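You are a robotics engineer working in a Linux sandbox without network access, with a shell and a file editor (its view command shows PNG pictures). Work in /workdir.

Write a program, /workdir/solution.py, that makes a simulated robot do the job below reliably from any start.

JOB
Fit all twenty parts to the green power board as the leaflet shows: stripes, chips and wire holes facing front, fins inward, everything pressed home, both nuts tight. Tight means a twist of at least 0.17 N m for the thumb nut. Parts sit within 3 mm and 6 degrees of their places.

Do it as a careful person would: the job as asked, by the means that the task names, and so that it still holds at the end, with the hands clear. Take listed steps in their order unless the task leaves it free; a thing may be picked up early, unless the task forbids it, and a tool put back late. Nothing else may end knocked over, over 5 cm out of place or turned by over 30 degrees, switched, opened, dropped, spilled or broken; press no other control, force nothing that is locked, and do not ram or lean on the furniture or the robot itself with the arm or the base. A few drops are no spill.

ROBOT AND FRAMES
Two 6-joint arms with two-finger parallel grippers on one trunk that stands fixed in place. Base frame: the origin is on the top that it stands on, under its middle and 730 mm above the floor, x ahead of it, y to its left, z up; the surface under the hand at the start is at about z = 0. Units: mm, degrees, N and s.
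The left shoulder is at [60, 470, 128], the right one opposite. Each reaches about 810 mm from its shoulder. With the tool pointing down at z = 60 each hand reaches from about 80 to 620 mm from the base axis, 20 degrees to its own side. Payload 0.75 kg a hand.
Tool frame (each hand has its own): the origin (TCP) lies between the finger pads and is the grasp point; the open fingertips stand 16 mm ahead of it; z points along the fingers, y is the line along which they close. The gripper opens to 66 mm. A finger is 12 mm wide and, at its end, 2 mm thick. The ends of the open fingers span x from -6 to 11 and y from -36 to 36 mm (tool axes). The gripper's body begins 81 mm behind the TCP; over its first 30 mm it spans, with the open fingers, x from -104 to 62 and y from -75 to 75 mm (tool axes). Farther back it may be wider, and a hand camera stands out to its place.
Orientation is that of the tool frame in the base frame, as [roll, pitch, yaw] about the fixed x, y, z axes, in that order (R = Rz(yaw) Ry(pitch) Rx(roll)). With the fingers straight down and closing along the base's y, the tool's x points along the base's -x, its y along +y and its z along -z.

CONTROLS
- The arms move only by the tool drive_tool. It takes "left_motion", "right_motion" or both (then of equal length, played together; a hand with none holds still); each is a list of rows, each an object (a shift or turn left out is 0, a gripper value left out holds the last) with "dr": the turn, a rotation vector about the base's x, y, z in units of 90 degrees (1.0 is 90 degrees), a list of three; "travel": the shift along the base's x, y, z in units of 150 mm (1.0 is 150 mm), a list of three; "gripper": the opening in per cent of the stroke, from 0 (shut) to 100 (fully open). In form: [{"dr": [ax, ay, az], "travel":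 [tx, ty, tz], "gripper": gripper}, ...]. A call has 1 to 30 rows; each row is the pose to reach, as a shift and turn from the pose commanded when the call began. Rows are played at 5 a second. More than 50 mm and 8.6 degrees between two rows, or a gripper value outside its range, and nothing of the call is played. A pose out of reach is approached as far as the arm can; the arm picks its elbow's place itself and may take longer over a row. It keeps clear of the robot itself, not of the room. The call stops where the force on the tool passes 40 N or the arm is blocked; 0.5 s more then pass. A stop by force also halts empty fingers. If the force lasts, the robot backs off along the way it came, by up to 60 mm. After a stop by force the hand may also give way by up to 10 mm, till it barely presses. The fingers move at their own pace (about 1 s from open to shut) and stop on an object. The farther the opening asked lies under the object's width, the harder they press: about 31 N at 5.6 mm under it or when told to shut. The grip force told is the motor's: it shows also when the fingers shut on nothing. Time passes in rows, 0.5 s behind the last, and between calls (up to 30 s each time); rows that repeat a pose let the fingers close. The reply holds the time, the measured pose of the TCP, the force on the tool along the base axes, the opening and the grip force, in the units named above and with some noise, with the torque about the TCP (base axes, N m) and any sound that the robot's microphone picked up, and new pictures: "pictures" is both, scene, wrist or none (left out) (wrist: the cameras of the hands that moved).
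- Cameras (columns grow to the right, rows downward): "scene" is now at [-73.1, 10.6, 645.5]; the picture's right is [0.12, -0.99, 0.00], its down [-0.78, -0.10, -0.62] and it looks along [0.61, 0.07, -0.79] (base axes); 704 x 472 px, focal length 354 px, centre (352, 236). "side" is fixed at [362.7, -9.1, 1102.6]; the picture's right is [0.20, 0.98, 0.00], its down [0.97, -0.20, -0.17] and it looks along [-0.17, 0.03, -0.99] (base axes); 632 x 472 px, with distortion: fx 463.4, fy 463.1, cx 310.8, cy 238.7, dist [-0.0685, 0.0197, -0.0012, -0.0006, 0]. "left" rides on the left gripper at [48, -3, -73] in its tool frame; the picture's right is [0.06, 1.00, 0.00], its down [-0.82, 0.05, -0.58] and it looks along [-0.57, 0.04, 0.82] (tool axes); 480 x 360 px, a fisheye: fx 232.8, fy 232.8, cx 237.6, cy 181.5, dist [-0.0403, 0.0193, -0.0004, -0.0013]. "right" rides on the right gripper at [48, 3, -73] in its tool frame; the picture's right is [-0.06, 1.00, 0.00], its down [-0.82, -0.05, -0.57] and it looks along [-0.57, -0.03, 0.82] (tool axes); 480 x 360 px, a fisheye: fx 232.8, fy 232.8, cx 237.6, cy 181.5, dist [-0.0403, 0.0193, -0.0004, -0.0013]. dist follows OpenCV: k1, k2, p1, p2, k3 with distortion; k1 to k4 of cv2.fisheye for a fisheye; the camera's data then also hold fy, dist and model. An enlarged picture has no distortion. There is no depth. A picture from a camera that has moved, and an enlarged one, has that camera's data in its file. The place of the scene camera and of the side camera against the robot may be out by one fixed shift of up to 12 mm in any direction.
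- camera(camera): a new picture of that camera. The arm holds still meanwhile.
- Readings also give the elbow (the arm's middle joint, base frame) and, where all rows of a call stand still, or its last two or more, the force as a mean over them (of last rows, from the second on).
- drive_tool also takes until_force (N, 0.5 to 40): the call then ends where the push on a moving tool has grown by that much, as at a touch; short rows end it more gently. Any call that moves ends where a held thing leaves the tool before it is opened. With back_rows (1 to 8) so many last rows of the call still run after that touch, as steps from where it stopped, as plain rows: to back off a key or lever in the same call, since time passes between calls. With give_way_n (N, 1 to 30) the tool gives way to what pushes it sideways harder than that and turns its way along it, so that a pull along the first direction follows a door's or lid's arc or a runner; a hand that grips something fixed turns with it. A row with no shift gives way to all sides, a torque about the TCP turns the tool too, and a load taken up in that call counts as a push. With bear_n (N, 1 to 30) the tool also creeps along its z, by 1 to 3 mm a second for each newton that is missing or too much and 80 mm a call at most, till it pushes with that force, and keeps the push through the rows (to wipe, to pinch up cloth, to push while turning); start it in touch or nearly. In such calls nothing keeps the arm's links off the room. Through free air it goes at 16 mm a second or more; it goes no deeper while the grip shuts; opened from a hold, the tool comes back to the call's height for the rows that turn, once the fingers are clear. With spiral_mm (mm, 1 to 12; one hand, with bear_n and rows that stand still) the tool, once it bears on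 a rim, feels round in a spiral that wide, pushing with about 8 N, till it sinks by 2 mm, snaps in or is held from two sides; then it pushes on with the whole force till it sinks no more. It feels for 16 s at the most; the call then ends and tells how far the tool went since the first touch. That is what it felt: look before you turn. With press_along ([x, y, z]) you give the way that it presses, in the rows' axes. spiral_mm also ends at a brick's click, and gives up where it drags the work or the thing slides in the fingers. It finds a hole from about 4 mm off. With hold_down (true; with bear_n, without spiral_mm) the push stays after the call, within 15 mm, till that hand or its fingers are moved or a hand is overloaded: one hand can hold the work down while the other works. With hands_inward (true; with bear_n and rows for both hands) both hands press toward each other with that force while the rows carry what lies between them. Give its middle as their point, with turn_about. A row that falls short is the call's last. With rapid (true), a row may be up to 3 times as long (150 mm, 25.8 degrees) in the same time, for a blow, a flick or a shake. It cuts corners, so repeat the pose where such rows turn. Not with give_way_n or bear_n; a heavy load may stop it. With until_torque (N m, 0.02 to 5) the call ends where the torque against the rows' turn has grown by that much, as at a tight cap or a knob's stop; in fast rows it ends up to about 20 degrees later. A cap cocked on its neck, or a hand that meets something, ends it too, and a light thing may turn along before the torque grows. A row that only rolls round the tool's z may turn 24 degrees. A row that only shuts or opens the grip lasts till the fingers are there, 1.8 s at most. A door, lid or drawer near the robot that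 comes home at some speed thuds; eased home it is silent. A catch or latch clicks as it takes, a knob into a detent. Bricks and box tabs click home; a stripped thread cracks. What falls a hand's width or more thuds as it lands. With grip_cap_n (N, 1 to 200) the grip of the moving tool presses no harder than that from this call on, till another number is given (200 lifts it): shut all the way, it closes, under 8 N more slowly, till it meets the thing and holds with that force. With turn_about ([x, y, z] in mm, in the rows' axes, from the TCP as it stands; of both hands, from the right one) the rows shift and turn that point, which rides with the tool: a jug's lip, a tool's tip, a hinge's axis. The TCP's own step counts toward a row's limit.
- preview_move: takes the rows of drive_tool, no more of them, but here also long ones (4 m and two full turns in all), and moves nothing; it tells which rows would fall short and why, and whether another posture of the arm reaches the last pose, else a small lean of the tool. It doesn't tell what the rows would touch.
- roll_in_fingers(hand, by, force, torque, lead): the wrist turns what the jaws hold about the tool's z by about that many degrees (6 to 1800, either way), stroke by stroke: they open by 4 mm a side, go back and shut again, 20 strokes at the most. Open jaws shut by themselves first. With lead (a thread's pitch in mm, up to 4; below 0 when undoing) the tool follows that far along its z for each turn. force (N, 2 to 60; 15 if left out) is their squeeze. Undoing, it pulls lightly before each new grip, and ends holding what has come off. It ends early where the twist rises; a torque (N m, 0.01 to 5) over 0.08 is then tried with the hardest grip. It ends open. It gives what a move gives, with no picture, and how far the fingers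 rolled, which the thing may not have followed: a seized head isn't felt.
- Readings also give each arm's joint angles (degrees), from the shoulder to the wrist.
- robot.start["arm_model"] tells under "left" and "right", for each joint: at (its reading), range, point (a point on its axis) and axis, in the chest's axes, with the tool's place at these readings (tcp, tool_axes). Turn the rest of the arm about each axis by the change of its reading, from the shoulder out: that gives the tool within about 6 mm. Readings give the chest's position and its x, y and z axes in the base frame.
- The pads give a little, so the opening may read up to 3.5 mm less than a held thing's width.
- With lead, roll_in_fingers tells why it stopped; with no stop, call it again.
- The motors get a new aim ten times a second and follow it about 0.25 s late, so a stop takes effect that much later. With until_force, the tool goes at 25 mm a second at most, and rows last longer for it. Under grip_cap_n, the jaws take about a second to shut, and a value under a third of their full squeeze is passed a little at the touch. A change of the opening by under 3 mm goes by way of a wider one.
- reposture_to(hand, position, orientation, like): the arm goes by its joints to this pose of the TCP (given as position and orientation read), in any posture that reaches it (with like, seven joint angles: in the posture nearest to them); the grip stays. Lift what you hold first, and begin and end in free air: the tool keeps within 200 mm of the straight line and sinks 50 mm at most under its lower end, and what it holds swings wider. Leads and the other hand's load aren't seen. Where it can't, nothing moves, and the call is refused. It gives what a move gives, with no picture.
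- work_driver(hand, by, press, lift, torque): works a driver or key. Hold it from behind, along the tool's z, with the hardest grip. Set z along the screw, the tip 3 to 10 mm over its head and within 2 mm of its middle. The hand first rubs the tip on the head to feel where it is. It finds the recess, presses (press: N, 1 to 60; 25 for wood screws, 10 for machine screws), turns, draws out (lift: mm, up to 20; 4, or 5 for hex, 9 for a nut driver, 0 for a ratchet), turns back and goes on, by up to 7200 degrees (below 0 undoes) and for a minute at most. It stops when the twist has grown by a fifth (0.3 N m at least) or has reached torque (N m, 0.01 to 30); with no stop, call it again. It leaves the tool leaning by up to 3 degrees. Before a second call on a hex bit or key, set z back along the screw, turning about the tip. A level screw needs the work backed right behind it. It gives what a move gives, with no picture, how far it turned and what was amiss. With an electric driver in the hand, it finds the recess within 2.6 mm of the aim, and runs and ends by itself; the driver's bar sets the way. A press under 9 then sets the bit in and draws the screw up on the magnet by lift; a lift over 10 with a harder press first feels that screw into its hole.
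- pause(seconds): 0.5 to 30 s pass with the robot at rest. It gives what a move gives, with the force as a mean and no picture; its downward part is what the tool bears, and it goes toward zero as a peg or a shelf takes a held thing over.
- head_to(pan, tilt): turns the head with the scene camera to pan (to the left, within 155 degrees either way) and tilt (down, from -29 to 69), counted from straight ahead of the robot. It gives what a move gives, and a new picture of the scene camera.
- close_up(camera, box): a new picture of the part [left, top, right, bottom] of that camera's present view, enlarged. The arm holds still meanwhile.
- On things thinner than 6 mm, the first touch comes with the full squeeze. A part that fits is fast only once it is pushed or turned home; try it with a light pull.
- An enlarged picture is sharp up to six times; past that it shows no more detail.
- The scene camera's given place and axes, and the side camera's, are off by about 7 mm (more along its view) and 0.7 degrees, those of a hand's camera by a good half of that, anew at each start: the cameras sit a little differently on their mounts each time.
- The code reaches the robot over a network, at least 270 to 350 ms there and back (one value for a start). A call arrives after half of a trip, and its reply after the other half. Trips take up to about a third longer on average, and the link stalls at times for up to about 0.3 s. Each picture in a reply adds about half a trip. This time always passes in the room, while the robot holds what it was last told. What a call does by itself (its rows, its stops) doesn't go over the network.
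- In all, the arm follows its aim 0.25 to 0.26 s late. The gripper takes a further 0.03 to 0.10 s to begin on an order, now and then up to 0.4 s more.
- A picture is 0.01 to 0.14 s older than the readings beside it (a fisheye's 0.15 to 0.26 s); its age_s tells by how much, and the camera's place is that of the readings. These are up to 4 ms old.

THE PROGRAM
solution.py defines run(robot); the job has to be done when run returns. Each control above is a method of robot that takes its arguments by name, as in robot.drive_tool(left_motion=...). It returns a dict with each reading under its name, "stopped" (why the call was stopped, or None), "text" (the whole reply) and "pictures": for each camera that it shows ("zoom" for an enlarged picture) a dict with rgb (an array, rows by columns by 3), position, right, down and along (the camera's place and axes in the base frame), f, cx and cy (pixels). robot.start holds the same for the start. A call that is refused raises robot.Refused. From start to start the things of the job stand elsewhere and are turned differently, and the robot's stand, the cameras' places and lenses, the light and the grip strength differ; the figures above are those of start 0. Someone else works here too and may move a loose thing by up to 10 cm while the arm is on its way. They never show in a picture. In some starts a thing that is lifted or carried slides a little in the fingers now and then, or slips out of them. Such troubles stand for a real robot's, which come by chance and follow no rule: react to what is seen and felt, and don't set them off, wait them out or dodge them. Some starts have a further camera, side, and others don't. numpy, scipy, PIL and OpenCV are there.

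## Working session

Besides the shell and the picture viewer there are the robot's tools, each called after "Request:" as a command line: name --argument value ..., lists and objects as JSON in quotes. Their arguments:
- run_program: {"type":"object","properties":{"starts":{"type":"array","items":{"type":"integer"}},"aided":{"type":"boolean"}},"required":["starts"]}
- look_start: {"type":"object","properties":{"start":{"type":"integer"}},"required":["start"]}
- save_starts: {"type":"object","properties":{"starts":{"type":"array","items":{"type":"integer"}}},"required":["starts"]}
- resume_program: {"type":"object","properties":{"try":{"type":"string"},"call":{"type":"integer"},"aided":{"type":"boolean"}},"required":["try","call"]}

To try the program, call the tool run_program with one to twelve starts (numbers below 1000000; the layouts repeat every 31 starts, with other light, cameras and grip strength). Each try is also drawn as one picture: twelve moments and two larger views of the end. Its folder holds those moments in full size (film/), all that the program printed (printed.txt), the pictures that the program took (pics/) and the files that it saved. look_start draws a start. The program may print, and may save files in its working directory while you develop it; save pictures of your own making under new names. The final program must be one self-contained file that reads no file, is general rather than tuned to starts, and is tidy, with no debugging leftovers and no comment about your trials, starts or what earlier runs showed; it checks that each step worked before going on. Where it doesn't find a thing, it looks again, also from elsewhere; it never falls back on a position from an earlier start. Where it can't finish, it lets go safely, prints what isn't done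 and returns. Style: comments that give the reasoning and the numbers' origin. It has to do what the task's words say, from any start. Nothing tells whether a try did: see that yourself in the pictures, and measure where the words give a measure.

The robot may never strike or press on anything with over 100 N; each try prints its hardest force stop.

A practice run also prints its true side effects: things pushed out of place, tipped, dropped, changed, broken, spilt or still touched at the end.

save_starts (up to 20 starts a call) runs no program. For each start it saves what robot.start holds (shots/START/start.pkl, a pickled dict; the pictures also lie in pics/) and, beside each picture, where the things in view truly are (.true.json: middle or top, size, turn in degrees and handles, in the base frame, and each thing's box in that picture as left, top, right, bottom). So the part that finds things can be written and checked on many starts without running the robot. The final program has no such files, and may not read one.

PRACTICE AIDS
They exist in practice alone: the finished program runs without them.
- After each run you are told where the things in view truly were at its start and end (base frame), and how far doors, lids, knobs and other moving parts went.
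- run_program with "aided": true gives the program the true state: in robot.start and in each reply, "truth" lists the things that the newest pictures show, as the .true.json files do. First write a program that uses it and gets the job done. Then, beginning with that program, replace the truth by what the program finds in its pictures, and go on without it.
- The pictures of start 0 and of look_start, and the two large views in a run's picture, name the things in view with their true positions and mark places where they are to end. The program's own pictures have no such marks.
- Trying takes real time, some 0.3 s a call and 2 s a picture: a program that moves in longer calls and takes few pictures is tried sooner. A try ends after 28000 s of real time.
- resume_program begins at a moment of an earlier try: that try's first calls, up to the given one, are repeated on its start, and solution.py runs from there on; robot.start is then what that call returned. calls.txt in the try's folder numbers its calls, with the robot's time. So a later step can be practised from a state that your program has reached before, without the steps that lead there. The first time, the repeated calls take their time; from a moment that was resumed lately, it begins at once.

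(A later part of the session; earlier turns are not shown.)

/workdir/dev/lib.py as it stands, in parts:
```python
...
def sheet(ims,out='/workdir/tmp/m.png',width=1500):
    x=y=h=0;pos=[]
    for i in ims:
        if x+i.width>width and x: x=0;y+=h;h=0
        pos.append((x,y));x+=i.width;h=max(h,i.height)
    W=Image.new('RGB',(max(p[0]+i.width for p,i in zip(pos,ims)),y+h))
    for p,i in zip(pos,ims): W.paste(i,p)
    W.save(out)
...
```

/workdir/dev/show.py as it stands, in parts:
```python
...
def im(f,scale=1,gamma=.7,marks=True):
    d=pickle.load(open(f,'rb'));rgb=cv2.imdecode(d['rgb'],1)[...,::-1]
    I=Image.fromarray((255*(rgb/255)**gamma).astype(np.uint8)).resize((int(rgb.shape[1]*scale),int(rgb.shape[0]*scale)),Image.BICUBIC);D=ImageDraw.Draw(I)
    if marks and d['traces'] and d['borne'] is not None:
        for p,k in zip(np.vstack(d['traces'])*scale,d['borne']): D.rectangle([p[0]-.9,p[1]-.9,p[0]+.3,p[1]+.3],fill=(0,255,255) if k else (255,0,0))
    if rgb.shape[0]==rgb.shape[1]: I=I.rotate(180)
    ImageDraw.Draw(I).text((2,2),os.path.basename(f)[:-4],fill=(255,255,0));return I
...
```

```bash
cd /workdir && tail -n +261 src/h_job.py; cat src/z_dbg.py exp/drop.py exp/full.py
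```

```text
        dbg_fit('stayed', fit, view)  #DBG
        return fit.quality > 0.5 and norm(fit.step[:3]) < 8 and norm(fit.step[3:]) < 3.5

    def hand_over(self, part, giver, grip):
        taker, tips = grip.arm, TIPS[:3, 3]
        T = meeting(part, [(giver, inv(giver.held[1])), (taker, grip.pose)])
        if T is None:
            raise Trouble('the hands cannot meet')
        self.rise(giver)
        giver.meets = True
        giver.swing(T @ inv(giver.held[1]))
        self.measure_hold(giver, part, [], [1.5, 0.8, 3, 1.5, 3, 1.5])
        T = giver.tool() @ giver.held[1]
        over = -apply(inv(grip.pose @ TIPS), part.shape.points)[:, 2].min()
        taker.grip(grip.opening)
        taker.swing(T @ grip.pose @ pose(z=-over - 40))
        taker.meets = True
        # Neither arm has bearings in this posture, so the taker goes by what it sees of the part and the other's fingers.
        for back, doubt in ((over + 40, [7, 7, 7, 3, 3, 3]), (over + 8, [2.5, 2.5, 2.5, 2, 2, 2]), (7, [1.5] * 6)):
            if back < over + 40:
                taker.home_in(T @ grip.pose @ pose(z=-back), tips, 3, 3, 2)
            things, tool = giver.carried(T @ inv(giver.held[1])), taker.tool()
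            view = taker.view(apply(inv(tool), corners(part.shape, T, 5 + 3 * doubt[0])))
            fit = Fit([view], things, taker.carried(tool), pose(*apply(T, part.shape.middle)), doubt)
            dbg_fit('meet', fit, view)  #DBG
            if fit.quality < 0.45:
                raise Trouble('the other hand does not see it')
            T = fit.move @ T
        taker.home_in(T @ grip.pose, tips, 1.5)
        giver.check_hold()
        self.shut_on(taker, part, T, grip)
        giver.held = None
        giver.grip(opened(giver.get('opening')))
        self.park(giver)
        self.measure_hold(taker, part, [], [2, 1, 2, 3, 3, 3])

    def fetch(self, part):
        """Gives the arm that then holds the part ready for fitting."""
        if part.state == 'stray': dbg_state('stray%d' % self.bench.parts.index(part), self)  #DBG
        route = self.choose_route(part)
        for grip in filter(None, reversed(route)):
            self.call_up(grip.arm)
        self.pick(part, route[0])
        if not route[-1]:
            raise Trouble('it has to be gripped anew')
        if route[1:]:
            self.hand_over(part, route[0].arm, route[1])
        return route[-1].arm

    def lay_down(self, arm):
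        """Puts what the hand holds on the bare table in front of the board."""
        T = pose(*self.bench.bare() - (0, 50 * arm.sense)) @ DOWN
        self.travel(arm, raised(T, 12 - self.lowest(arm, T)))
        arm.move(raised(T, 1 - self.lowest(arm, T)), pace=5, free=False)
        arm.held = None
        arm.grip(opened(arm.get('opening')))


class Fitting(Fetching):
    """Putting a part into its place."""

    def sight_place(self, arm, part, doubt):
        self.bearings(arm, 'board', self.bench.place(part))
        self.measure_hold(arm, part, self.bench.on('board'), doubt)

    def over_place(self, arm, part, height):
        """The tool's pose that holds the part so high over its place."""
        return raised(self.bench.place(part), height) @ inv(arm.held[1])

    def height(self, arm, part):
        return (inv(self.bench.place(part)) @ arm.tool() @ arm.held[1])[2, 3]

    def sink(self, arm, part):
        """Lowers the part step by step till it is home or stands on something. Gives its height then."""
        height = self.height(arm, part)
        while True:
            goal = max(height - 7, part.stop - 1)
            arm.move(self.over_place(arm, part, goal), pace=5, free=False)
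            before, height = height, self.height(arm, part)
            note('    sink', unstep(inv(self.bench.place(part)) @ arm.tool() @ arm.held[1]), arm.get('force'))  #DBG
            if height < part.stop + 1 or before - height < 2 or height - goal > 4:
                return height

    def snapped(self):
        """A part snaps as it goes home, and pops if it is pulled out again."""
        return self.link.heard.rfind('snap') > self.link.heard.rfind('pop')

    def press_home(self, arm, part):
        """Presses a part that has found its holes. A clip takes 12 to 15 N, other parts next to nothing."""
        home = raised(arm.tool(), min(0, part.stop - self.height(arm, part)))
        for force in (12, 18, 25) if part.snaps else (6, 14):
            if not self.snapped():
                arm.press(home, force, arm.held[1][:3, 3])
                note('    pressed', force, self.height(arm, part), arm.get('mean force'), self.link.heard)  #DBG
            if self.snapped() or not part.snaps:
                arm.slacken()
                if self.snapped() or self.sits(arm, part, part.stop):
                    return True
        return False

    def insert(self, arm, part):
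        self.link.heard = ''
        self.travel(arm, self.over_place(arm, part, part.travel + 24))
        for spiral in (3, 4, 5, 4):
            self.sight_place(arm, part, [1.5, 0.8, 3, 1.5, 3, 1.5])
            arm.home_in(self.over_place(arm, part, part.travel + 8), arm.held[1][:3, 3], 2, 3)
            self.sight_place(arm, part, [0.7, 0.5, 1.5, 1, 1.5, 1])
            arm.home_in(self.over_place(arm, part, part.travel + 4), arm.held[1][:3, 3], 0.8, 3, 4)
            if self.sink(arm, part) > part.travel - 2.5 and not self.snapped():
                arm.drive([arm.command] * 3, bear_n=15 if part.snaps else 9, spiral_mm=spiral, press_along=[0, 0, -1])
                note('    SPIRAL', self.height(arm, part))  #DBG
                if not self.snapped() and part.stop + 4 < self.height(arm, part) < part.travel - 2:
                    self.sink(arm, part)
            if (self.snapped() or self.height(arm, part) < part.travel - 1.5) and self.press_home(arm, part):
                arm.held, part.T, part.state = None, raised(self.bench.place(part), part.stop), 'set'
                return
            note('    RETRY')  #DBG
            arm.move(raised(arm.tool(), part.travel + 12 - self.height(arm, part)), pace=6, free=False)
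        raise Trouble('it would not go in')

    def stroke(self, arm, friction):
        """Turns the gripped nut as far as the wrist goes. Tells whether it became tight."""
        start, twists = arm.tool()[:2, 3], [0.0]
        while arm.rolled() < ROLL - 8:
            if twists[-1] < 0.08 and not arm.roll(ROLL - arm.rolled(), until_torque=0.15)['stopped']:
                friction.append(float(arm.get('ft_torque')[2]))
                break
            # A stop may have other causes, so the twist is read while the nut is turned on slowly.
            arm.roll(6, pace=3)
            twists.append(arm.get('ft_torque')[2] - np.clip(np.median(friction or [0.08]), 0.03, 0.12))
            note('    twist %.2f' % twists[-1], np.round(friction, 2), arm.rolled(), arm.get('opening'), norm(arm.tool()[:2, 3] - start))  #DBG
            if min(twists[-2:]) > TIGHT - 0.04 and twists[-1] + twists[-2] > 2 * TIGHT:
                return True
            # Fingers that slip on the nut soon slide off it.
            if twists[-1] < max(twists) - 0.07 or norm(arm.tool()[:2, 3] - start) > 4:
                break
        return False

    def screw(self, arm, part):
        """Runs the nut down with strokes of the wrist. The robot's own rolling wanders off so low a nut."""
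        place, axis, friction = self.bench.place(part), (0, 0, TIPS[2, 3]), []
        height = part.T[2, 3] - place[2, 3]

        def around_nut():
            """The nut has to lie on the wrist's axis, which passes a little beside the fingertips' middle."""
            return pose(*apply(place, (0, 0, height + 6)), yaw_of(arm.tool() @ DOWN)) @ DOWN @ pose(z=-axis[2])

        for _ in range(18):
            if arm.get('opening') > 28:
                arm.home_in(around_nut(), axis, 1.2, 2, 4)
                arm.grip(0)
            if not 18 < arm.get('opening') < 26:
                raise Trouble('the fingers did not get the nut')
            if height > part.stop - 1.5:
                arm.press(arm.tool(), 3, axis)            # till the thread has caught, the nut only lies on its post
            else:
                arm.slacken()
            tight = self.stroke(arm, friction)
            arm.slacken(opening=36)
            if not tight:
                if norm(arm.miss(around_nut(), axis)[:2]) > 3:
                    arm.home_in(around_nut(), axis, 2, 4)
                arm.roll(-ROLL - arm.rolled())
            off = self.seat(arm, part, height)
            if off is None or norm(off[:2]) > 2.5:
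                raise Trouble('the nut is not on its post')
            height = off[2]
            note('    nut at %.2f' % height, tight)  #DBG
            if tight and height < 1.2:
                return
        raise Trouble('the nut would not screw down')

    def let_go(self, arm, part):
        if arm.get('gripper_force') > 5:
            arm.grip(arm.get('opening') + 9)
        over = self.bench.place(part)[2, 3] + part.top + 12 - (arm.tool() @ TIPS)[2, 3]
        arm.move(raised(arm.tool(), over), pace=10, free=False)
        if not self.sits(arm, part):
            raise Trouble('it does not sit right')


class Job(Fitting):
    def prepare(self):
        for attempt, tilt in enumerate((56, 50, 62)):
            try:
                for arm in self.arms.values():
                    self.park(arm)
                    arm.measure_mount()
                return self.bench.survey(tilt)
            except Trouble:
                if attempt == 2:
                    raise

    def holder(self):
        return next((arm for arm in self.arms.values() if arm.held), None)

    def free_hands(self):
        """Lets go of everything, so that nothing falls, and lifts the hands clear."""
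        for arm in sorted(self.arms.values(), key=lambda arm: bool(arm.held)):
            if arm.held:
                self.lay_down(arm)
            elif arm.get('gripper_force') > 5 and arm.get('opening') > 0.3:
                arm.slacken(opening=arm.get('opening') + 9)
            self.park(arm)

    def attempt(self, part):
        """Fits a part from whatever state it is in."""
        if part.state == 'lost':
            self.free_hands()
            self.locate(part)
        if part.state == 'set':
            arm = self.return_to(part)
        else:
            arm = self.fetch(part)
            self.insert(arm, part)
        if part.stop:
            self.screw(arm, part)
        self.let_go(arm, part)
        part.T, part.state = self.bench.place(part), 'fitted'

    def return_to(self, part):
        """Brings an open hand back over a part that is in its place already. Gives the arm."""
        grips = fitting_grips(part, self.arms.values(), self.bench)
        if not grips:
            raise Trouble('no grip reaches it')
        arm, tool = grips[0].arm, part.T @ grips[0].pose
        self.call_up(arm)
        self.travel(arm, raised(tool, part.top + 12), max(grips[0].opening, 36))
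        self.bearings(arm, 'board', part.T)
        return arm

    def complete(self, part):
        for attempt in range(8):
            try:
                return self.attempt(part)
            except Trouble as trouble:
                note('TROUBLE', part.name, trouble); print('TROUBLE', DBG.n, part.name, trouble)  #DBG
                part.state, reason = 'lost', trouble
                if 'bearings' in str(trouble):
                    for arm in self.arms.values():
                        arm.fixes = arm.fixes[:1]
        raise Trouble(f'{part.name}: {reason}')
import pickle as _pk, time as _tm
from PIL import Image as _Im, ImageDraw as _Dr
np.set_printoptions(precision=2, suppress=True, linewidth=200)
class DBG:
    data = []; n = 0; pics = 0; t = 0.0; save = True; views = False; log = open('log.txt', 'w')
def note(*a):
    print(DBG.n, '%.0fs' % DBG.t, *a, file=DBG.log, flush=True)
def dbg_call(name, kw, r):
    DBG.n += 1; DBG.t = r.get('time_s', DBG.t)
    if name in ('close_up', 'camera', 'head_to', 'preview_move'):
        if r.get('heard'): note('   heard', r['heard'])
        return
    h = kw.get('hand') or ('left' if 'left_motion' in kw else 'right')
    opts = {k: v for k, v in kw.items() if not k.endswith('_motion')}
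    note('  ', name[:5], h[0], len(kw.get(h + '_motion', [])), opts or '', r[h + '_position'], 'F', r[h + '_force'], 'o', r[h + '_opening'], r[h + '_gripper_force'], r['stopped'] or '', *[f'{k}={v}' for k, v in r.items() if not k.startswith(('left_', 'right_', 'chest', 'head', 'text', 'time_s', 'stopped', 'pictures')) and 'joints allow' not in k], *([r[h + '_mean force']] if h + '_mean force' in r and 'bear_n' in kw else []))
def dbg_fit(tag, fit, view, extra=''):
    note('  fit', tag, 'q%.2f' % fit.quality, fit.count, fit.step, extra if len(extra) else '', '+-', fit.error)
    if DBG.save:
        _pk.dump(dict(T=view.T, f=view.f, centre=view.centre, traces=[(t.pixels.astype(np.float32)) for t in getattr(fit, 'traces', [])], borne=getattr(fit, 'borne', None), rgb=cv2.imencode('.jpg', view.raw[..., ::-1], [1, 93])[1]), open(f'f{DBG.n:04d}_{tag}.pkl', 'wb'))
def dbg_state(tag, obj):
    link = obj.link; robot = link.robot; link.robot = None; rd = link.reading
    link.reading = {k: v for k, v in rd.items() if k != 'pictures'}
    try: _pk.dump(obj.dump(), open(f's{DBG.n:04d}_{tag}.state', 'wb'))
    finally: link.robot = robot; link.reading = rd
IDS = {(386, 355): 0, (288, 387): 1, (282, 310): 2, (288, 304): 3, (327, 318): 4, (336, 382): 5, (301, 290): 6, (281, 311): 7, (311, 281): 8, (306, 285): 9, (326, 477): 10, (300, 292): 11}
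def start_id(robot):
    p = robot.start['left_position']; k = min(IDS, key=lambda k: abs(k[0] - p[0]) + abs(k[1] - p[1])); return IDS[k]
def dbg_pack(view):
    return dict(T=view.T, f=view.f, centre=view.centre, traces=[], borne=None, rgb=cv2.imencode('.jpg', view.raw[..., ::-1], [1, 95])[1])
def dbg_unpack(d):
    return View(dict(rgb=cv2.imdecode(d['rgb'], 1)[..., ::-1].copy(), f=d['f'], cx=d['centre'][0], cy=d['centre'][1]), d['T'])
PLAN = {0: [(6, .45)], 1: [(7, 0)], 2: [(10, .4)], 3: [(0, .5)], 4: [(2, .3)], 5: [(4, .5)], 6: [(8, .5)], 7: [(15, .5)], 8: [(19, .4)], 9: [(1, 0)], 10: [(5, .6)], 11: [(12, .4)]}
TRIES = 3


def run(robot):
    import traceback
    job = Job(robot); job.prepare(); DBG.views = True
    for k, share in PLAN[start_id(robot)]:
        part = job.bench.parts[k]
        try:
            arm = job.fetch(part)
            job.rise(arm)
            T = arm.tool(); way = np.r_[job.bench.place(part)[:2, 3] - T[:2, 3], 0]
            if share: arm.move(pose(*share * way) @ T)
            arm.held = None
            arm.move(pose(*(share * way + 70 * way / norm(way))) @ T, opening=66)
        except Trouble as e:
            note('TROUBLE before', e)
        part.state = 'lost'; note('DROPPED', part.name)
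        job.free_hands(); dbg_state(f'dropped{k}', job)
        for attempt in range(TRIES):
            try:
                if k in (12, 13):
                    job.free_hands(); job.locate(part); arm = job.fetch(part)
                    job.travel(arm, job.over_place(arm, part, part.travel + 24)); job.sight_place(arm, part, [1.5, 0.8, 3, 1.5, 3, 1.5])
                else:
                    job.attempt(part)
                print('DONE', DBG.n, part.name); note('DONE', part.name)
                break
            except Trouble as e:
                note('TROUBLE', part.name, e); print('TROUBLE', DBG.n, part.name, e); part.state = 'lost'
            except Exception:
                print(traceback.format_exc()[-600:]); return
    try: job.free_hands()
    except Trouble as e: print(e)
def snapshots(job):
    for arm in job.arms.values(): job.park(arm)
    for T in (job.mat_T['left'], job.board_T, job.mat_T['right']):
        v = job.head_view(apply(pose(*T[:2, 3]), [(x, y, 0) for x in (-190, 190) for y in (-200, 200)]))
        _pk.dump(dict(T=v.T, f=v.f, centre=v.centre, traces=[], borne=None, rgb=cv2.imencode('.png', v.raw[..., ::-1])[1]), open(f'f{DBG.n:04d}_head.pkl', 'wb'))
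    dbg_state('head', job)


def run(robot):
    job = Job(robot)
    job.survey()
    snapshots(job)
    seen, side = set(), None
    for k, part in enumerate(job.parts):
        arm = job.arms[part.side]
        if side and side != part.side:
            job.park(job.arms[side])
        side = part.side
        dbg_state(f'before{k}', job)
        for attempt in range(3):
            try:
                if side not in seen:
                    job.first_bearings(arm); seen.add(side)
                job.pick(part)
                job.bring(part)
                job.insert(part)
                if part.stop:
                    job.screw(part)
                job.let_go(part)
            except Trouble as e:
                note('TROUBLE', part.name, e); print('TROUBLE', DBG.n, part.name, e)
                if 'came along' in str(e): continue
                job.link.call('camera', camera=side)
                job.rise(arm)
                if arm.get('opening') > 0.3 and arm.get('gripper_force') > 5:
                    arm.move(pose(170, 60 if side == 'left' else -60, 130) @ DOWN); arm.move(pose(170, 60 if side == 'left' else -60, 50) @ DOWN); arm.grip(60)
                arm.held = None
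                if part.state != 'fitted': part.state = 'lost'
                snapshots(job)
            break
    snapshots(job)
```

```bash
cd /workdir && cat dev/lg.sh; cat dev/show.py; cat dev/off.py; ls runs | tail -14
```

```text
#!/bin/bash
# lg.sh run from to [grep -v pattern]
awk -v a=${2:-0} -v b=${3:-99999} '$1>=a && $1<=b' /workdir/runs/$1/log.txt | grep -v "${4:-  drive }" | sed -E 's/ \+- \[.*//; s/\[ +/[/g; s/ +\]/]/g; s/  +/ /g; s/([0-9]\.[0-9])[0-9]/\1/g; s/\. / /g; s/\.\]/]/g; s/ q0\.([0-9]) / q.\1 /' | cut -c1-${W:-150}
import sys,pickle,cv2,numpy as np,os
from PIL import Image,ImageDraw
def im(f,scale=1,gamma=.7,marks=True):
    d=pickle.load(open(f,'rb'));rgb=cv2.imdecode(d['rgb'],1)[...,::-1]
    I=Image.fromarray((255*(rgb/255)**gamma).astype(np.uint8)).resize((int(rgb.shape[1]*scale),int(rgb.shape[0]*scale)),Image.BICUBIC);D=ImageDraw.Draw(I)
    if marks and d['traces'] and d['borne'] is not None:
        for p,k in zip(np.vstack(d['traces'])*scale,d['borne']): D.rectangle([p[0]-.9,p[1]-.9,p[0]+.3,p[1]+.3],fill=(0,255,255) if k else (255,0,0))
    if rgb.shape[0]==rgb.shape[1]: I=I.rotate(180)
    ImageDraw.Draw(I).text((2,2),os.path.basename(f)[:-4],fill=(255,255,0));return I
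if __name__=='__main__':
    import glob
    from lib import sheet
    run=sys.argv[1];sc=float(sys.argv[2])
    sheet([im(f,sc,marks=not os.environ.get('RAW')) for n in sys.argv[3:] for f in sorted(glob.glob(f'/workdir/runs/{run}/f{int(n):04d}_*.pkl'))[-1:]],width=int(os.environ.get('W',1500)))
"""Offline access to saved fits of a run."""
from lib import *
import re
def note(*a): pass
def dbg_fit(*a,**k): pass
for _f in ('d_arm','e_kit','f_bench','g_plan','h_job'):
    exec(compile(open(f'/workdir/src/{_f}.py').read(),f'/workdir/src/{_f}.py','exec'))
def unpack(d):
    rgb=cv2.imdecode(d['rgb'],1)[...,::-1].copy()
    p=dict(rgb=rgb,f=d['f'],cx=d['centre'][0],cy=d['centre'][1]); v=View(p,d['T']); v.pic=p; v.name=''; return v
def saved(f):
    v=unpack(pickle.load(open(f,'rb'))); v.name=f.split('runs/')[-1][:-4]; return v
def shot(run,n):
    return saved(sorted(glob.glob(f'/workdir/runs/{run}/f{n:04d}_*.pkl'))[-1])
def state(run,k):
    return pickle.load(open(sorted(glob.glob(f'/workdir/runs/{run}/s*_'+(f'before{k}' if isinstance(k,int) else k)+'.state'))[0],'rb'))
def vec(l): return np.array(re.search(r'\[([^\]]*)\]',l).group(1).split(),float)
def section(run,name):
    out=[];on=False
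    for l in open(f'/workdir/runs/{run}/log.txt'):
        if ' GRIP ' in l: on=name in l
        if on: out.append(l)
    return out
def job_from(d):
    job=Job.__new__(Job); job.link=None; b=job.bench=Bench(None); job.arms={}
    if 'rest' in d:
        r=d['rest']; b.T=dict(board=r['board_T'],**r['mat_T']); b.head,b.eye=r['head'],r['eye']
    else:
        b.__dict__.update(d['bench']); b.first_views=[unpack(v) for v in d['views']]
    for p,st in zip(b.parts,d['parts']): p.T,p.state=st[0],st[1].replace('loose','packed')
    for side,v in d['arms'].items():
        a=job.arms[side]=Arm.__new__(Arm); a.__dict__.update(v); a.held=None; a.sense=np.sign(a.axes[0,2])
    return job
032_start33
033_start33
034_start31
034_start32
034_start33
034_start34
034_start35
034_start36
034_start37
034_start38
034_start39
034_start40
034_start41
034_start42
```

```bash
cd /workdir && grep -nE "DROPPED|SPOTS|FOUND|GRIP|TROUBLE|fit guess|fit found|hold|SPIRAL|RETRY|shut|meet" runs/034_start33/log.txt | cut -c1-210 | head -70
```

```text
19:23 17s GRIP terminal block [('right', 0.0, 24, [0, 0, 5, 0, 0, 0])]
39:34 44s   shut [ 0.79  0.32  1.24  0.12 -0.03 -0.16] width 24 22.8
49:39 53s DROPPED terminal block
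54:47 56s SPOTS [[260.0, -168.0, 0.0]]
55:48 56s   fit guess q0.95 58 [-0.07 -0.03 -0.42 -0.19 -0.69 -3.77]  +- [0.75 0.4  1.62 0.51 0.75 0.52]
59:51 66s   fit found q0.91 103 [ 0.03  0.05 -0.17 -0.29  0.18  0.1 ] [   0.81   95.97  251.14 -165.26   11.01   -0.01   -0.     -1.  ] +- [0.02 0.07 0.33 0.23 0.24 0.19]
60:51 66s FOUND terminal block stray [ 251.13 -165.29   15.07 -122.84  131.04    0.04]
61:51 66s GRIP terminal block [('right', 0.1, 24, [0, 0, 7, 0, -180, 0]), ('left', 3.9, 14, [0, 0, 5, -6, -6, -90])]
85:66 102s   shut [ 1.35  0.1   2.81 -0.07  0.28  0.38] width 24 22.8
92:70 110s   hold [-1.85 -0.55  0.85  0.16  2.5   0.58]
95:73 116s   fit meet q0.82 144 [  4.39  -6.27 -11.74   3.54   0.02   2.75]  +- [0.05 0.62 0.3  0.25 0.22 0.16]
98:75 118s   fit meet q0.70 235 [-0.51 -0.99 -0.53 -0.14  0.56 -0.69]  +- [0.03 0.19 0.13 0.18 0.12 0.08]
101:77 120s   fit meet q0.61 266 [ 0.41 -0.07  0.37 -0.13 -0.12 -0.31]  +- [0.02 0.14 0.12 0.15 0.09 0.06]
105:79 124s   shut [0.62 0.2  1.03 0.01 0.34 0.15] width 14 12.9
113:84 134s   hold [ 1.28  0.02 -4.12 -1.25  2.96  0.03]
121:89 144s   hold [ 1.59 -0.03 -3.93 -0.73  3.04 -0.14]
126:92 147s   hold [ 1.59 -0.04 -3.87 -0.7   3.02 -0.12]
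141:98 159s     RETRY
146:101 162s   hold [ 1.59 -0.05 -3.93 -0.6   3.04 -0.19]
151:104 164s   hold [ 1.58 -0.07 -3.9  -0.42  3.04 -0.21]
169:111 179s     RETRY
174:114 181s   hold [ 1.58 -0.06 -3.95 -0.34  3.06 -0.27]
179:117 184s   hold [ 1.56 -0.06 -3.92 -0.37  3.06 -0.29]
200:126 200s     RETRY
205:129 202s   hold [ 1.56 -0.05 -3.95 -0.36  3.04 -0.32]
211:133 206s   hold [ 1.57 -0.05 -3.96 -0.35  3.08 -0.34]
232:142 223s     RETRY
235:143 225s TROUBLE terminal block it would not go in
251:157 243s SPOTS [[121.0, 51.0, 0.0]]
252:158 243s   fit guess q0.81 115 [ 0.72  0.53 -0.83 -0.72  0.08  0.13]  +- [0.48 0.15 1.6  0.57 0.7  0.41]
256:161 254s   fit found q0.96 216 [ 0.01  0.13  1.17 -0.21 -0.16  0.09] [  0.83 147.39 125.79  50.43   9.22  -0.04   0.01   1.  ] +- [0.04 0.09 0.3  0.25 0.19 0.15]
257:161 254s FOUND terminal block stray [125.76  50.28   5.17  -1.24   2.08  89.93]
258:161 254s GRIP terminal block [('right', 0.1, 24, [0, 0, 5, 0, 0, 0])]
280:174 282s   shut [-0.98 -0.33 -0.64  0.11 -0.03  0.32] width 24 22.8
291:180 292s   hold [ 0.32 -0.07  0.08  0.04 -0.12 -0.15]
296:183 294s   hold [ 0.31 -0.06  0.09  0.07 -0.1  -0.11]
313:190 307s     RETRY
318:193 309s   hold [ 0.32 -0.1   0.    0.46 -0.09  0.04]
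323:196 312s   hold [ 0.32 -0.07 -0.04  0.38 -0.09 -0.04]
338:202 323s     RETRY
343:205 325s   hold [ 0.36 -0.06 -0.15  0.38 -0.07  0.08]
348:208 328s   hold [ 0.33 -0.08 -0.07  0.52 -0.1  -0.04]
363:214 338s     RETRY
368:217 341s   hold [ 0.36 -0.11 -0.28  0.85 -0.08  0.1 ]
373:220 343s   hold [ 0.34 -0.12 -0.21  0.9  -0.1  -0.02]
390:227 356s     RETRY
393:228 358s TROUBLE terminal block it would not go in
409:242 373s SPOTS [[134.0, -50.0, 0.0]]
410:243 373s   fit guess q0.74 112 [ 0.59 -0.43 -0.7   0.04  0.42 -0.08]  +- [0.48 0.16 1.62 0.64 0.57 0.49]
414:246 384s   fit found q0.72 201 [-0.02 -0.1  -0.03 -0.31  0.11 -0.06] [  0.59 112.02 130.43 -51.44  13.54  -0.     0.03   1.  ] +- [0.07 0.09 0.29 0.36 0.19 0.18]
415:246 384s FOUND terminal block stray [130.43 -51.32   9.49   1.65   0.16   0.23]
416:246 384s GRIP terminal block [('right', 0.1, 24, [0, 0, 5, 0, 0, 0])]
430:255 401s   shut [ 1.06  0.31  0.7   0.03 -0.04 -0.15] width 24 22.8
441:261 409s   hold [-0.63 -0.07 -0.6   0.33 -0.63  0.22]
446:264 411s   hold [-0.65 -0.07 -0.56  0.27 -0.6   0.14]
461:270 423s     RETRY
466:273 425s   hold [-0.6  -0.09 -0.65  0.62 -0.43  0.12]
471:276 428s   hold [-0.61 -0.09 -0.69  0.62 -0.42  0.19]
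486:282 439s     RETRY
491:285 441s   hold [-0.58 -0.09 -0.82  0.86 -0.49  0.15]
496:288 443s   hold [-0.59 -0.11 -0.8   0.93 -0.47  0.18]
506:292 462s     SPIRAL 0.7924177438879454
513:295 468s     RETRY
519:298 471s   hold [-0.67 -0.15 -0.77  1.38 -0.49  0.12]
530:303 476s TROUBLE terminal block it is not seen in the fingers
```

```bash
cd /workdir && W=200 dev/lg.sh 034_start33 87 112 xxxx; cd dev; RAW=1 python show.py 034_start33 1.0 48 51 77 92 161 246 264 303
```

```text
87 144s drive l 5 [224.8, -96.5, 74.2] F [1.7, -3.1, 3.5] o 12.8 32.5 
87 144s moved [-2.3 -0.2 -7.9 -0.4 0.8 -0.1] sag [-0 1 0.4 -0.0 -0.0 -0.1] 
88 144s fit bearings q.9 585 [3.4 -4.8 3.1 -0.8 -0.2 0.4] [3.4 -4.8 3.1 -0.8 -0.2 0.4]
89 144s fit part q.7 220 [0.3 -0.0 0.2 0.5 0.0 -0.1] 
89 144s hold [1.5 -0.0 -3.9 -0.7 3.0 -0.1]
90 147s drive l 2 [228.8, -101.4, 67.9] F [4.3, -11.8, 2.2] o 12.8 33.2 
90 147s moved [-0.8 0.2 -1.7 -0.0 0.1 0.2] sag [-0.0 1.0 0.5 -0.1 -0.0 0.0] 
91 147s fit bearings q.9 610 [-0.2 0.5 0.3 0.1 -0.0 -0.0] [-0.2 0.5 0.3 0.1 -0.0 -0.0]
92 147s fit part q.7 229 [-0.0 -0.0 0.0 0.0 -0.0 0.0] 
92 147s hold [1.5 -0.0 -3.8 -0.7 3.0 -0.1]
93 150s drive l 2 [228.8, -101.1, 65.6] F [1.9, -5.0, 3.0] o 12.8 33.0 
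93 150s moved [-0.5 0.5 -0.4 0 0.0 0.0] sag [-0.0 1.0 0.5 -0.1 -0.1 0.0] 
94 151s drive l 3 [228.5, -102.0, 59.2] F [2.1, -2.7, 11.5] o 12.8 32.9 
94 151s moved [0.4 0.1 0.5 -0.0 -0.0 -0.1] sag [-0.0 1.0 0.5 -0.1 -0.1 0.0] 
94 151s sink [0.1 -0.3 5.0 -0.0 0.0 -0.1] [2.1 -2.7 11.5]
95 152s drive l 3 [228.7, -101.9, 58.1] F [0.9, 0.8, 12.5] o 12.8 32.9 
95 152s moved [1.1 0.2 4.8 -0.0 -0.1 0.1] sag [-0.0 1.0 0.5 -0.1 -0.1 0.0] 
95 152s sink [0.3 -0.2 3.9 -0.1 0.1 0.1] [0.9 0.8 12.5]
96 155s drive l 9 [228.5, -101.8, 53.4] F [0.2, -3.9, 17.1] o 12.8 32.7 
96 155s pressed 12 -0.683093030209453 [0.1 -2.6 16.0] 
97 157s drive l 6 [228.5, -101.8, 53.3] F [3.2, -13.4, 23.2] o 12.8 33.0 
97 157s pressed 18 -0.775960010806631 [3.0 -12.4 23.7] 
98 159s drive l 6 [228.3, -101.6, 53.1] F [1.8, -11.0, 26.8] o 12.8 32.4 
98 159s pressed 25 -0.989797162591553 [2.3 -10.6 28.3] 
98 159s RETRY
99 162s drive l 8 [227.8, -100.5, 69.6] F [-1.2, 2.2, -5.0] o 12.8 33.0 
99 162s moved [-1.5 -0.2 -4.2 0.0 0.7 -0.0] sag [-0.0 1.0 0.5 -0.1 -0.1 0.0] 
100 162s fit bearings q.9 598 [0.2 -0.1 -0.5 0.0 -0.0 -0.0] [0.2 -0.1 -0.5 0.0 -0.0 -0.0]
101 162s fit part q.7 225 [0.0 -0.0 -0.0 0.1 0.0 -0.0] 
101 162s hold [1.5 -0.0 -3.9 -0.6 3.0 -0.1]
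102 164s drive l 2 [227.1, -101.8, 67.8] F [4.8, -13.0, 0.0] o 12.8 33.0 
102 164s moved [-0.2 -1.2 -1.6 0.0 0.1 -0.1] sag [0.0 1.0 0.7 -0.1 -0.2 0.0] 
103 164s fit bearings q.9 598 [0.0 0.1 0.1 -0.0 0 0.0] [0.0 0.1 0.1 -0.0 0 0.0]
104 164s fit part q.7 229 [-0.0 -0.0 0.0 0.1 -0 -0.0] 
104 164s hold [1.5 -0.0 -3.9 -0.4 3.0 -0.2]
105 167s drive l 2 [227.6, -101.7, 68.2] F [0.3, 0.1, 0.2] o 12.8 32.5 
105 167s moved [0.6 -0.7 2.4 -0.1 0.1 -0.1] sag [0.0 1.1 0.4 -0.1 0.0 0.0] 
106 169s drive l 4 [228.4, -102.1, 60.0] F [1.1, -3.0, 8.7] o 12.8 32.9 
106 169s moved [0.2 -0.0 -1.2 -0.2 0.0 -0.1] sag [0.0 1.1 0.4 -0.1 0.0 0.0] 
106 169s sink [-0.0 -0.4 6.3 0.0 0.2 -0.1] [1.1 -3 8.7]
107 170s drive l 5 [228.3, -102.1, 56.6] F [-3.7, 13.3, 11.5] o 12.8 32.9 
107 170s moved [1.0 -0.2 3.4 0.0 -0.1 0.1] sag [0.0 1.1 0.4 -0.1 0.0 0.0] 
107 170s sink [-0.1 -0.4 2.9 -0.1 -0.0 0.1] [-3.7 13.3 11.5]
108 172s drive l 3 [228.3, -102.2, 56.2] F [-0.8, 0.6, 12.7] o 12.8 32.9 
108 172s moved [1.1 -0.1 3.4 -0.0 0.0 0.1] sag [0.0 1.1 0.4 -0.1 0.0 0.0] 
108 172s sink [-0.2 -0.4 2.6 0.0 0.0 0.1] [-0.8 0.6 12.7]
109 175s drive l 9 [228.3, -102.1, 53.2] F [-1.4, 4.7, 14.2] o 12.8 33.2 
109 175s pressed 12 -0.3052044193622024 [-0.6 1.4 16.7] 
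110 177s drive l 6 [228.3, -102.1, 53.1] F [5.9, -16.4, 27.4] o 12.8 33.1 
110 177s pressed 18 -0.4566901657390545 [4.9 -16.3 27.1] 
111 179s drive l 6 [228.2, -101.9, 52.9] F [5.9, -21.3, 31.9] o 12.8 32.6 
111 179s pressed 25 -0.624443982008421 [5.2 -19.2 31.9] 
111 179s RETRY
112 181s drive l 8 [228.3, -100.7, 66.2] F [0.1, 0.5, -5.0] o 12.8 33.1 
112 181s moved [-2.3 0.3 -7.0 -0.1 0.5 -0.0] sag [0.0 1.1 0.4 -0.1 0.0 0.0] 
```

View /workdir/tmp/m.png

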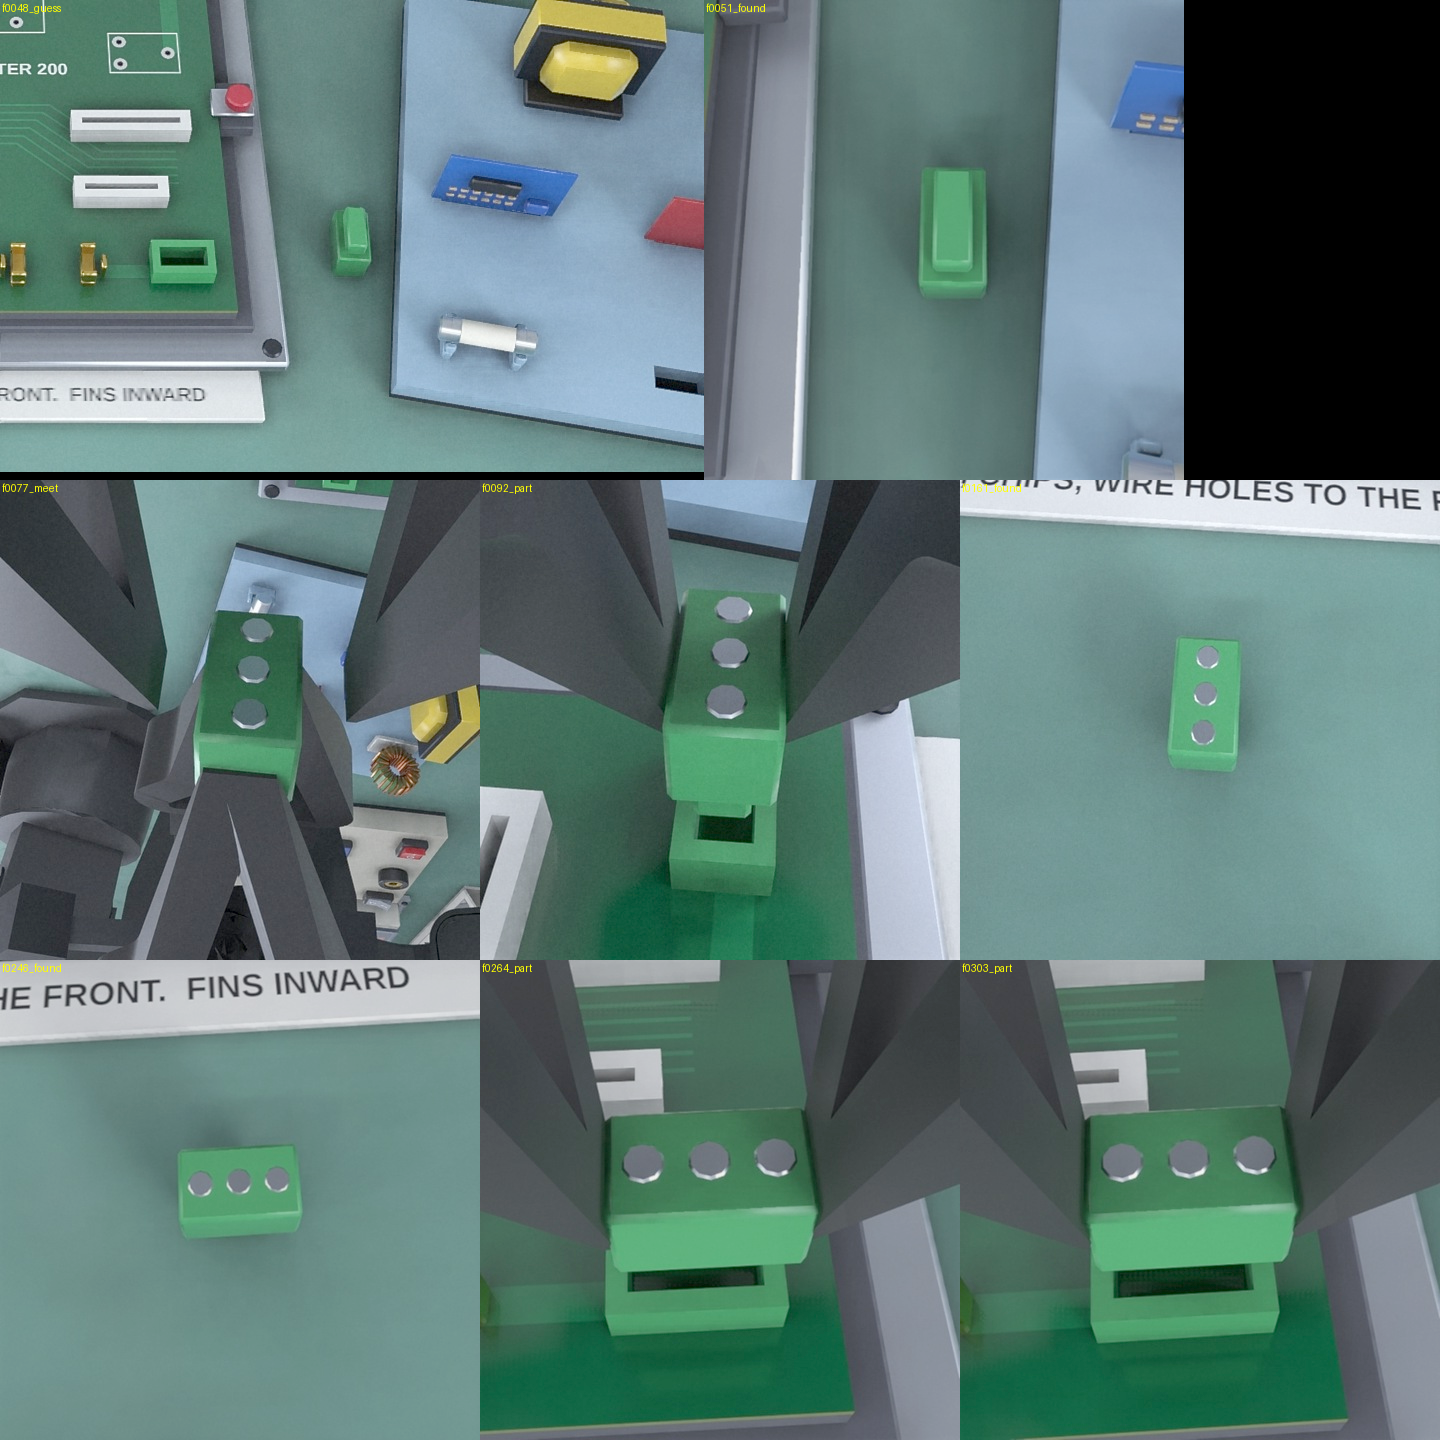

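```bash
cd /workdir && for s in 35 42 38 39 37; do echo == $s; grep -E "DROPPED|SPOTS|FOUND|GRIP|TROUBLE|fit guess|fit found|SPIRAL|RETRY|shut" runs/034_start$s/log.txt | sed -E 's/ \+- \[.*//; s/\[ +/[/g; s/  +/ /g' | cut -c1-170 | head -22; done
```

```text
== 35
23 16s GRIP terminal block [('right', 0.0, 24, [0, 0, 5, 0, 0, 0])]
35 44s shut [-0.48 -0.45 1.16 0.25 -0. -0.18] width 24 22.9
40 52s DROPPED terminal block
48 55s SPOTS [[220.0, -197.0, 0.0]]
49 55s fit guess q0.88 76 [-0.28 0.09 -1.69 0.15 1.8 3.37] 
52 65s fit found q0.54 219 [0.19 0.03 -0.01 -0.04 0.14 0.03] [0.58 127.27 215.45 -194.32 6.76 -1. -0.01 0.02]
52 65s FOUND terminal block stray [219.49 -194.08 6.7 124.84 4.24 -126.84]
52 65s GRIP terminal block [('right', 1.6, 24, [0, 0, 5, -143, 0, 110]), ('left', 9.6, 14, [0, 0, 5, -6, -6, -90])]
62 91s TROUBLE terminal block it is not where it was
71 98s SPOTS [[220.0, -197.0, 0.0]]
72 98s fit guess q0.87 76 [-0.4 0.18 -1.43 0.2 1.91 3.47] 
75 108s fit found q0.53 215 [0.06 0.04 0.02 -0.05 0.19 0.09] [0.56 122.13 215.5 -194.41 6.63 -1. -0.01 0.02]
75 108s FOUND terminal block stray [219.55 -194.16 6.56 124.67 4.21 -126.74]
75 108s GRIP terminal block [('right', 2.5, 24, [0, 0, 5, 0, -105, 0]), ('left', 10.0, 14, [0, 0, 5, -6, -6, -90])]
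81 130s TROUBLE terminal block it is not where it was
91 141s SPOTS [[220.0, -197.0, 0.0]]
92 141s fit guess q0.89 76 [-0.32 0.11 -1.59 0.1 1.84 3.37] 
95 151s fit found q0.50 212 [0.18 0.06 0.02 -0.11 0.15 0.19] [0.55 114.8 215.39 -194.49 6.73 -1. -0.01 0.01]
101 157s fit guess q0.00 17 [0. -0. 0.03 -0.01 -0.11 -0.04] 
101 157s fit guess q0.00 21 [-0.15 0.13 -0.61 0.33 -2.24 -0.51] 
101 157s fit guess q0.20 20 [0.54 0.73 0.36 2.77 1.76 -0.33] 
107 172s fit guess q0.65 65 [-1.24 -0.02 0.22 -5.9 5.46 3.62] 
== 42
22 14s GRIP fuse [('right', 0.4, 9.6, [0, 0, -4, 0, 0, 90])]
33 44s shut [-0.55 0.31 0.26 -0.01 -0.08 0.15] width 9.6 9.0
38 53s DROPPED fuse
46 57s SPOTS []
51 66s fit guess q0.27 92 [-0.7 0.59 -0.24 1.44 -1.84 -3.82] 
51 66s fit guess q0.20 30 [0.47 -1.75 1.46 0.05 -0.6 -0.74] 
57 76s fit guess q0.36 180 [-0.65 0.76 -3.29 9.38 7.08 8.43] 
57 76s fit guess q0.56 315 [3.54 -2.56 -1.51 2.66 -9.57 -10.52] 
60 85s fit found q0.00 0 [0. 0. 0. 0. 0. 0.] [0.51 70.07 126.38 -214.83 268.38 -0.94 0.01 0.34]
60 85s fit guess q0.42 120 [-1.62 3.67 1.33 -5.94 0.83 -3.17] 
63 92s fit found q0.00 0 [0. 0. 0. 0. 0. 0.] [0. 0. 109.61 -207.82 285.74 -0.05 -1. -0. ]
69 96s fit guess q0.00 21 [-0. -0.02 0.03 -0.04 0.02 0.02] 
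69 96s fit guess q0.19 58 [0.07 0.36 0.05 0.86 4.79 -0.52] 
69 96s fit guess q0.30 175 [2.46 4.33 1.38 -2.31 -4.52 -4.2 ] 
75 110s fit guess q0.32 180 [1.73 2.94 -2.92 -2.93 -5.22 6.57] 
75 110s fit guess q0.33 84 [1.25 -2.65 -1.01 -3.16 1.47 -1.74] 
75 110s fit guess q0.00 18 [0.02 -0.01 0.09 0. 0.29 0.03] 
79 125s fit guess q0.58 69 [0.66 1.05 1.5 -3.71 3.48 5.8 ] 
82 131s fit found q0.00 0 [0. 0. 0. 0. 0. 0.] [0.44 21.26 244.19 -52.55 269.64 0.28 0.57 -0.77]
87 136s fit guess q0.25 167 [-0.51 2.46 -1.84 0.96 -0.63 -2.99] 
90 143s fit found q0.00 0 [0. 0. 0. 0. 0. 0.] [0.29 21.93 379.01 -196.95 258.69 0.34 0.91 0.23]
90 143s fit guess q0.46 125 [4.57 0.35 2.5 4.32 -10.29 -6.82] 
== 38
22 14s GRIP front heat sink [('left', 0.6, 24, [0, 0, 24, 0, 0, 90])]
33 40s shut [-1.18 1.22 -0.1 0.15 -0.03 -0.01] width 24 23.4
38 48s DROPPED front heat sink
46 52s SPOTS [[328.0, 230.0, 0.0]]
47 52s fit guess q0.83 392 [1.49 0.57 2.42 15.58 -2.67 0.68] 
50 61s fit found q0.89 206 [0.33 0.09 0.01 -0.05 0.25 -0.11] [0.85 273.39 310.46 226.35 25.2 0.97 0.26 -0.01]
50 61s FOUND front heat sink stray [328.28 227.12 23.03 12.22 -90.18 -11.4 ]
50 61s GRIP front heat sink [('left', 0.4, 41.6, [-2, -1, 21, -76, 58, -58]), None]
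59 82s shut [0.36 -0.73 1.74 0.09 -0.18 -0.15] width 41.6 41.3
60 84s TROUBLE front heat sink it has to be gripped anew
74 102s SPOTS [[109.0, 48.0, 0.0]]
75 102s fit guess q0.77 283 [-0.96 -0.94 1.32 -4.73 1.46 -15.46] 
78 113s fit found q0.90 155 [0.87 -0.53 0.13 0.31 0.42 -0.1 ] [0.77 166.33 124.25 49.56 10.21 1. -0.02 0.04]
78 113s FOUND front heat sink stray [124.44 67.24 6.97 66.67 -68.53 70.89]
78 113s GRIP front heat sink [('right', 3.7, 41.6, [0, 22, 21, 62, 80, 80]), ('left', 7.0, 24, [0, 0, 24, 12, -12, 89])]
88 144s TROUBLE front heat sink it is not where it was
98 155s SPOTS [[109.0, 48.0, 0.0]]
99 155s fit guess q0.77 279 [-0.95 -0.94 1.3 -4.76 1.41 -15.5 ] 
102 166s fit found q0.90 159 [0.76 -0.34 -0.16 -0.04 0.51 -0.05] [0.85 174.43 124.01 50.05 10.89 1. -0.02 0.02]
102 166s FOUND front heat sink stray [124.11 67.78 7.95 67.62 -69.07 70.61]
102 166s GRIP front heat sink [('left', 2.3, 41.6, [-2, -21, 21, -62, 80, -80]), ('right', 8.2, 24, [0, 0, 24, -12, -12, -89])]
112 192s shut [-1.63 -0.67 2.21 0.05 -0.26 0.34] width 41.6 41.3
== 39
22 17s GRIP small transformer [('right', 0.4, 27, [0, 0, 11, 0, 0, 0])]
34 44s shut [-0. 0.16 0.88 0.05 0.02 -0.14] width 27 25.8
38 50s DROPPED small transformer
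46 53s SPOTS [[372.0, -414.0, 14.0]]
47 53s fit guess q0.85 242 [-0.28 -0.53 -0.6 0.31 0.13 14.73] 
50 64s fit found q0.95 277 [-0.18 0.02 0.07 0.31 0.35 -0.21] [0.88 273.35 360.22 -409.2 29.64 -0. -0. 1. ]
50 64s FOUND small transformer stray [360.24 -409.19 20.11 0.19 0.1 -165.22]
50 64s GRIP small transformer [('right', 1.9, 24, [0, 0, 11, 0, 0, 90])]
54 76s TROUBLE small transformer it is not where it was
63 83s SPOTS [[388.0, -347.0, 14.0]]
64 83s fit guess q0.88 213 [-0.34 -0.02 0.16 0.72 0.23 -3.71] 
67 93s fit found q0.88 225 [0.08 0.04 0.11 0.27 0.1 0.01] [0.88 237.46 377.88 -343.6 29.12 -0.01 0. 1. ]
67 93s FOUND small transformer stray [377.96 -343.58 19.59 0.65 -0.11 -138.96]
67 93s GRIP small transformer [('right', 0.2, 27, [0, 0, 11, 0, 0, 0])]
76 110s shut [0.85 -0.68 0.89 0.05 0.25 -0.01] width 27 25.8
== 37
22 17s GRIP blue card [('right', 0.0, 5, [-2, 0, 20, 0, 0, 90])]
34 46s shut [-0.03 0. 1.02 -0.22 -0.04 -0.21] width 5 4.2
39 54s DROPPED blue card
47 58s SPOTS [[453.0, -85.0, 0.0]]
48 58s fit guess q0.67 169 [0.67 0.71 -0.03 0.01 12.03 -9.27] 
51 68s fit found q0.29 128 [0.05 -0. 0.07 0.23 -0.13 -0.03] [0.52 92.26 442.35 -76.61 18.26 -0.68 0.5 0.53]
56 73s fit guess q0.50 235 [-2.99 2.42 0.24 2.55 -3.67 -1.68] 
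59 78s fit found q0.84 159 [0.52 0.23 0.03 0.03 0.48 0.17] [0.7 127.1 456.49 -72.79 6.05 -0.99 -0.16 0.06]
59 78s FOUND blue card stray [455.7 -58.77 3.63 60.77 73.94 -75.9 ]
59 78s GRIP blue card [('right', 19.2, 51.6, [-4, 0, 27, -127, 0, 127]), ('left', 4.6, 5, [-2, 0, 20, -12, -12, -89])]
76 116s shut [0.18 -1.56 -2.53 0.25 -0.12 -0.01] width 51.6 0.0
77 118s TROUBLE blue card the fingers did not get it
86 125s SPOTS [[456.0, -85.0, 0.0]]
87 125s fit guess q0.63 178 [1.32 0.27 -0.04 0.13 11.52 -9.34] 
90 135s fit found q0.86 135 [-0.28 -0.16 -0.04 -0.16 0.06 0.07] [0.78 126.06 456.31 -72.85 6.78 -0.99 -0.16 -0.01]
90 135s FOUND blue card stray [455.56 -58.7 5.31 63.35 77.15 -74.39]
90 135s GRIP blue card [('right', 17.7, 51.6, [-4, 0, 18, 0, -90, 0]), ('left', 4.7, 5, [-2, 0, 20, -12, -12, -89])]
102 160s shut [-0.03 -0.33 -0.49 -0.02 -0.19 -0.39] width 51.6 51.0
115 181s shut [-0.61 -0.16 2.13 0.1 0.1 -0.01] width 5 4.2
135 223s SPIRAL 1.044832507338306
```

```bash
cd /workdir/dev && python - <<'E'
from show import *
from lib import sheet
import glob
L=[('034_start35',52),('034_start35',62),('034_start38',50),('034_start38',78),('034_start38',88),('034_start39',50),('034_start39',54),('034_start37',51),('034_start37',59)]
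sheet([im(sorted(glob.glob(f'/workdir/runs/{r}/f{n:04d}_*.pkl'))[-1],1.0) for r,n in L],width=1500)
E
```

```text
(no output)
```

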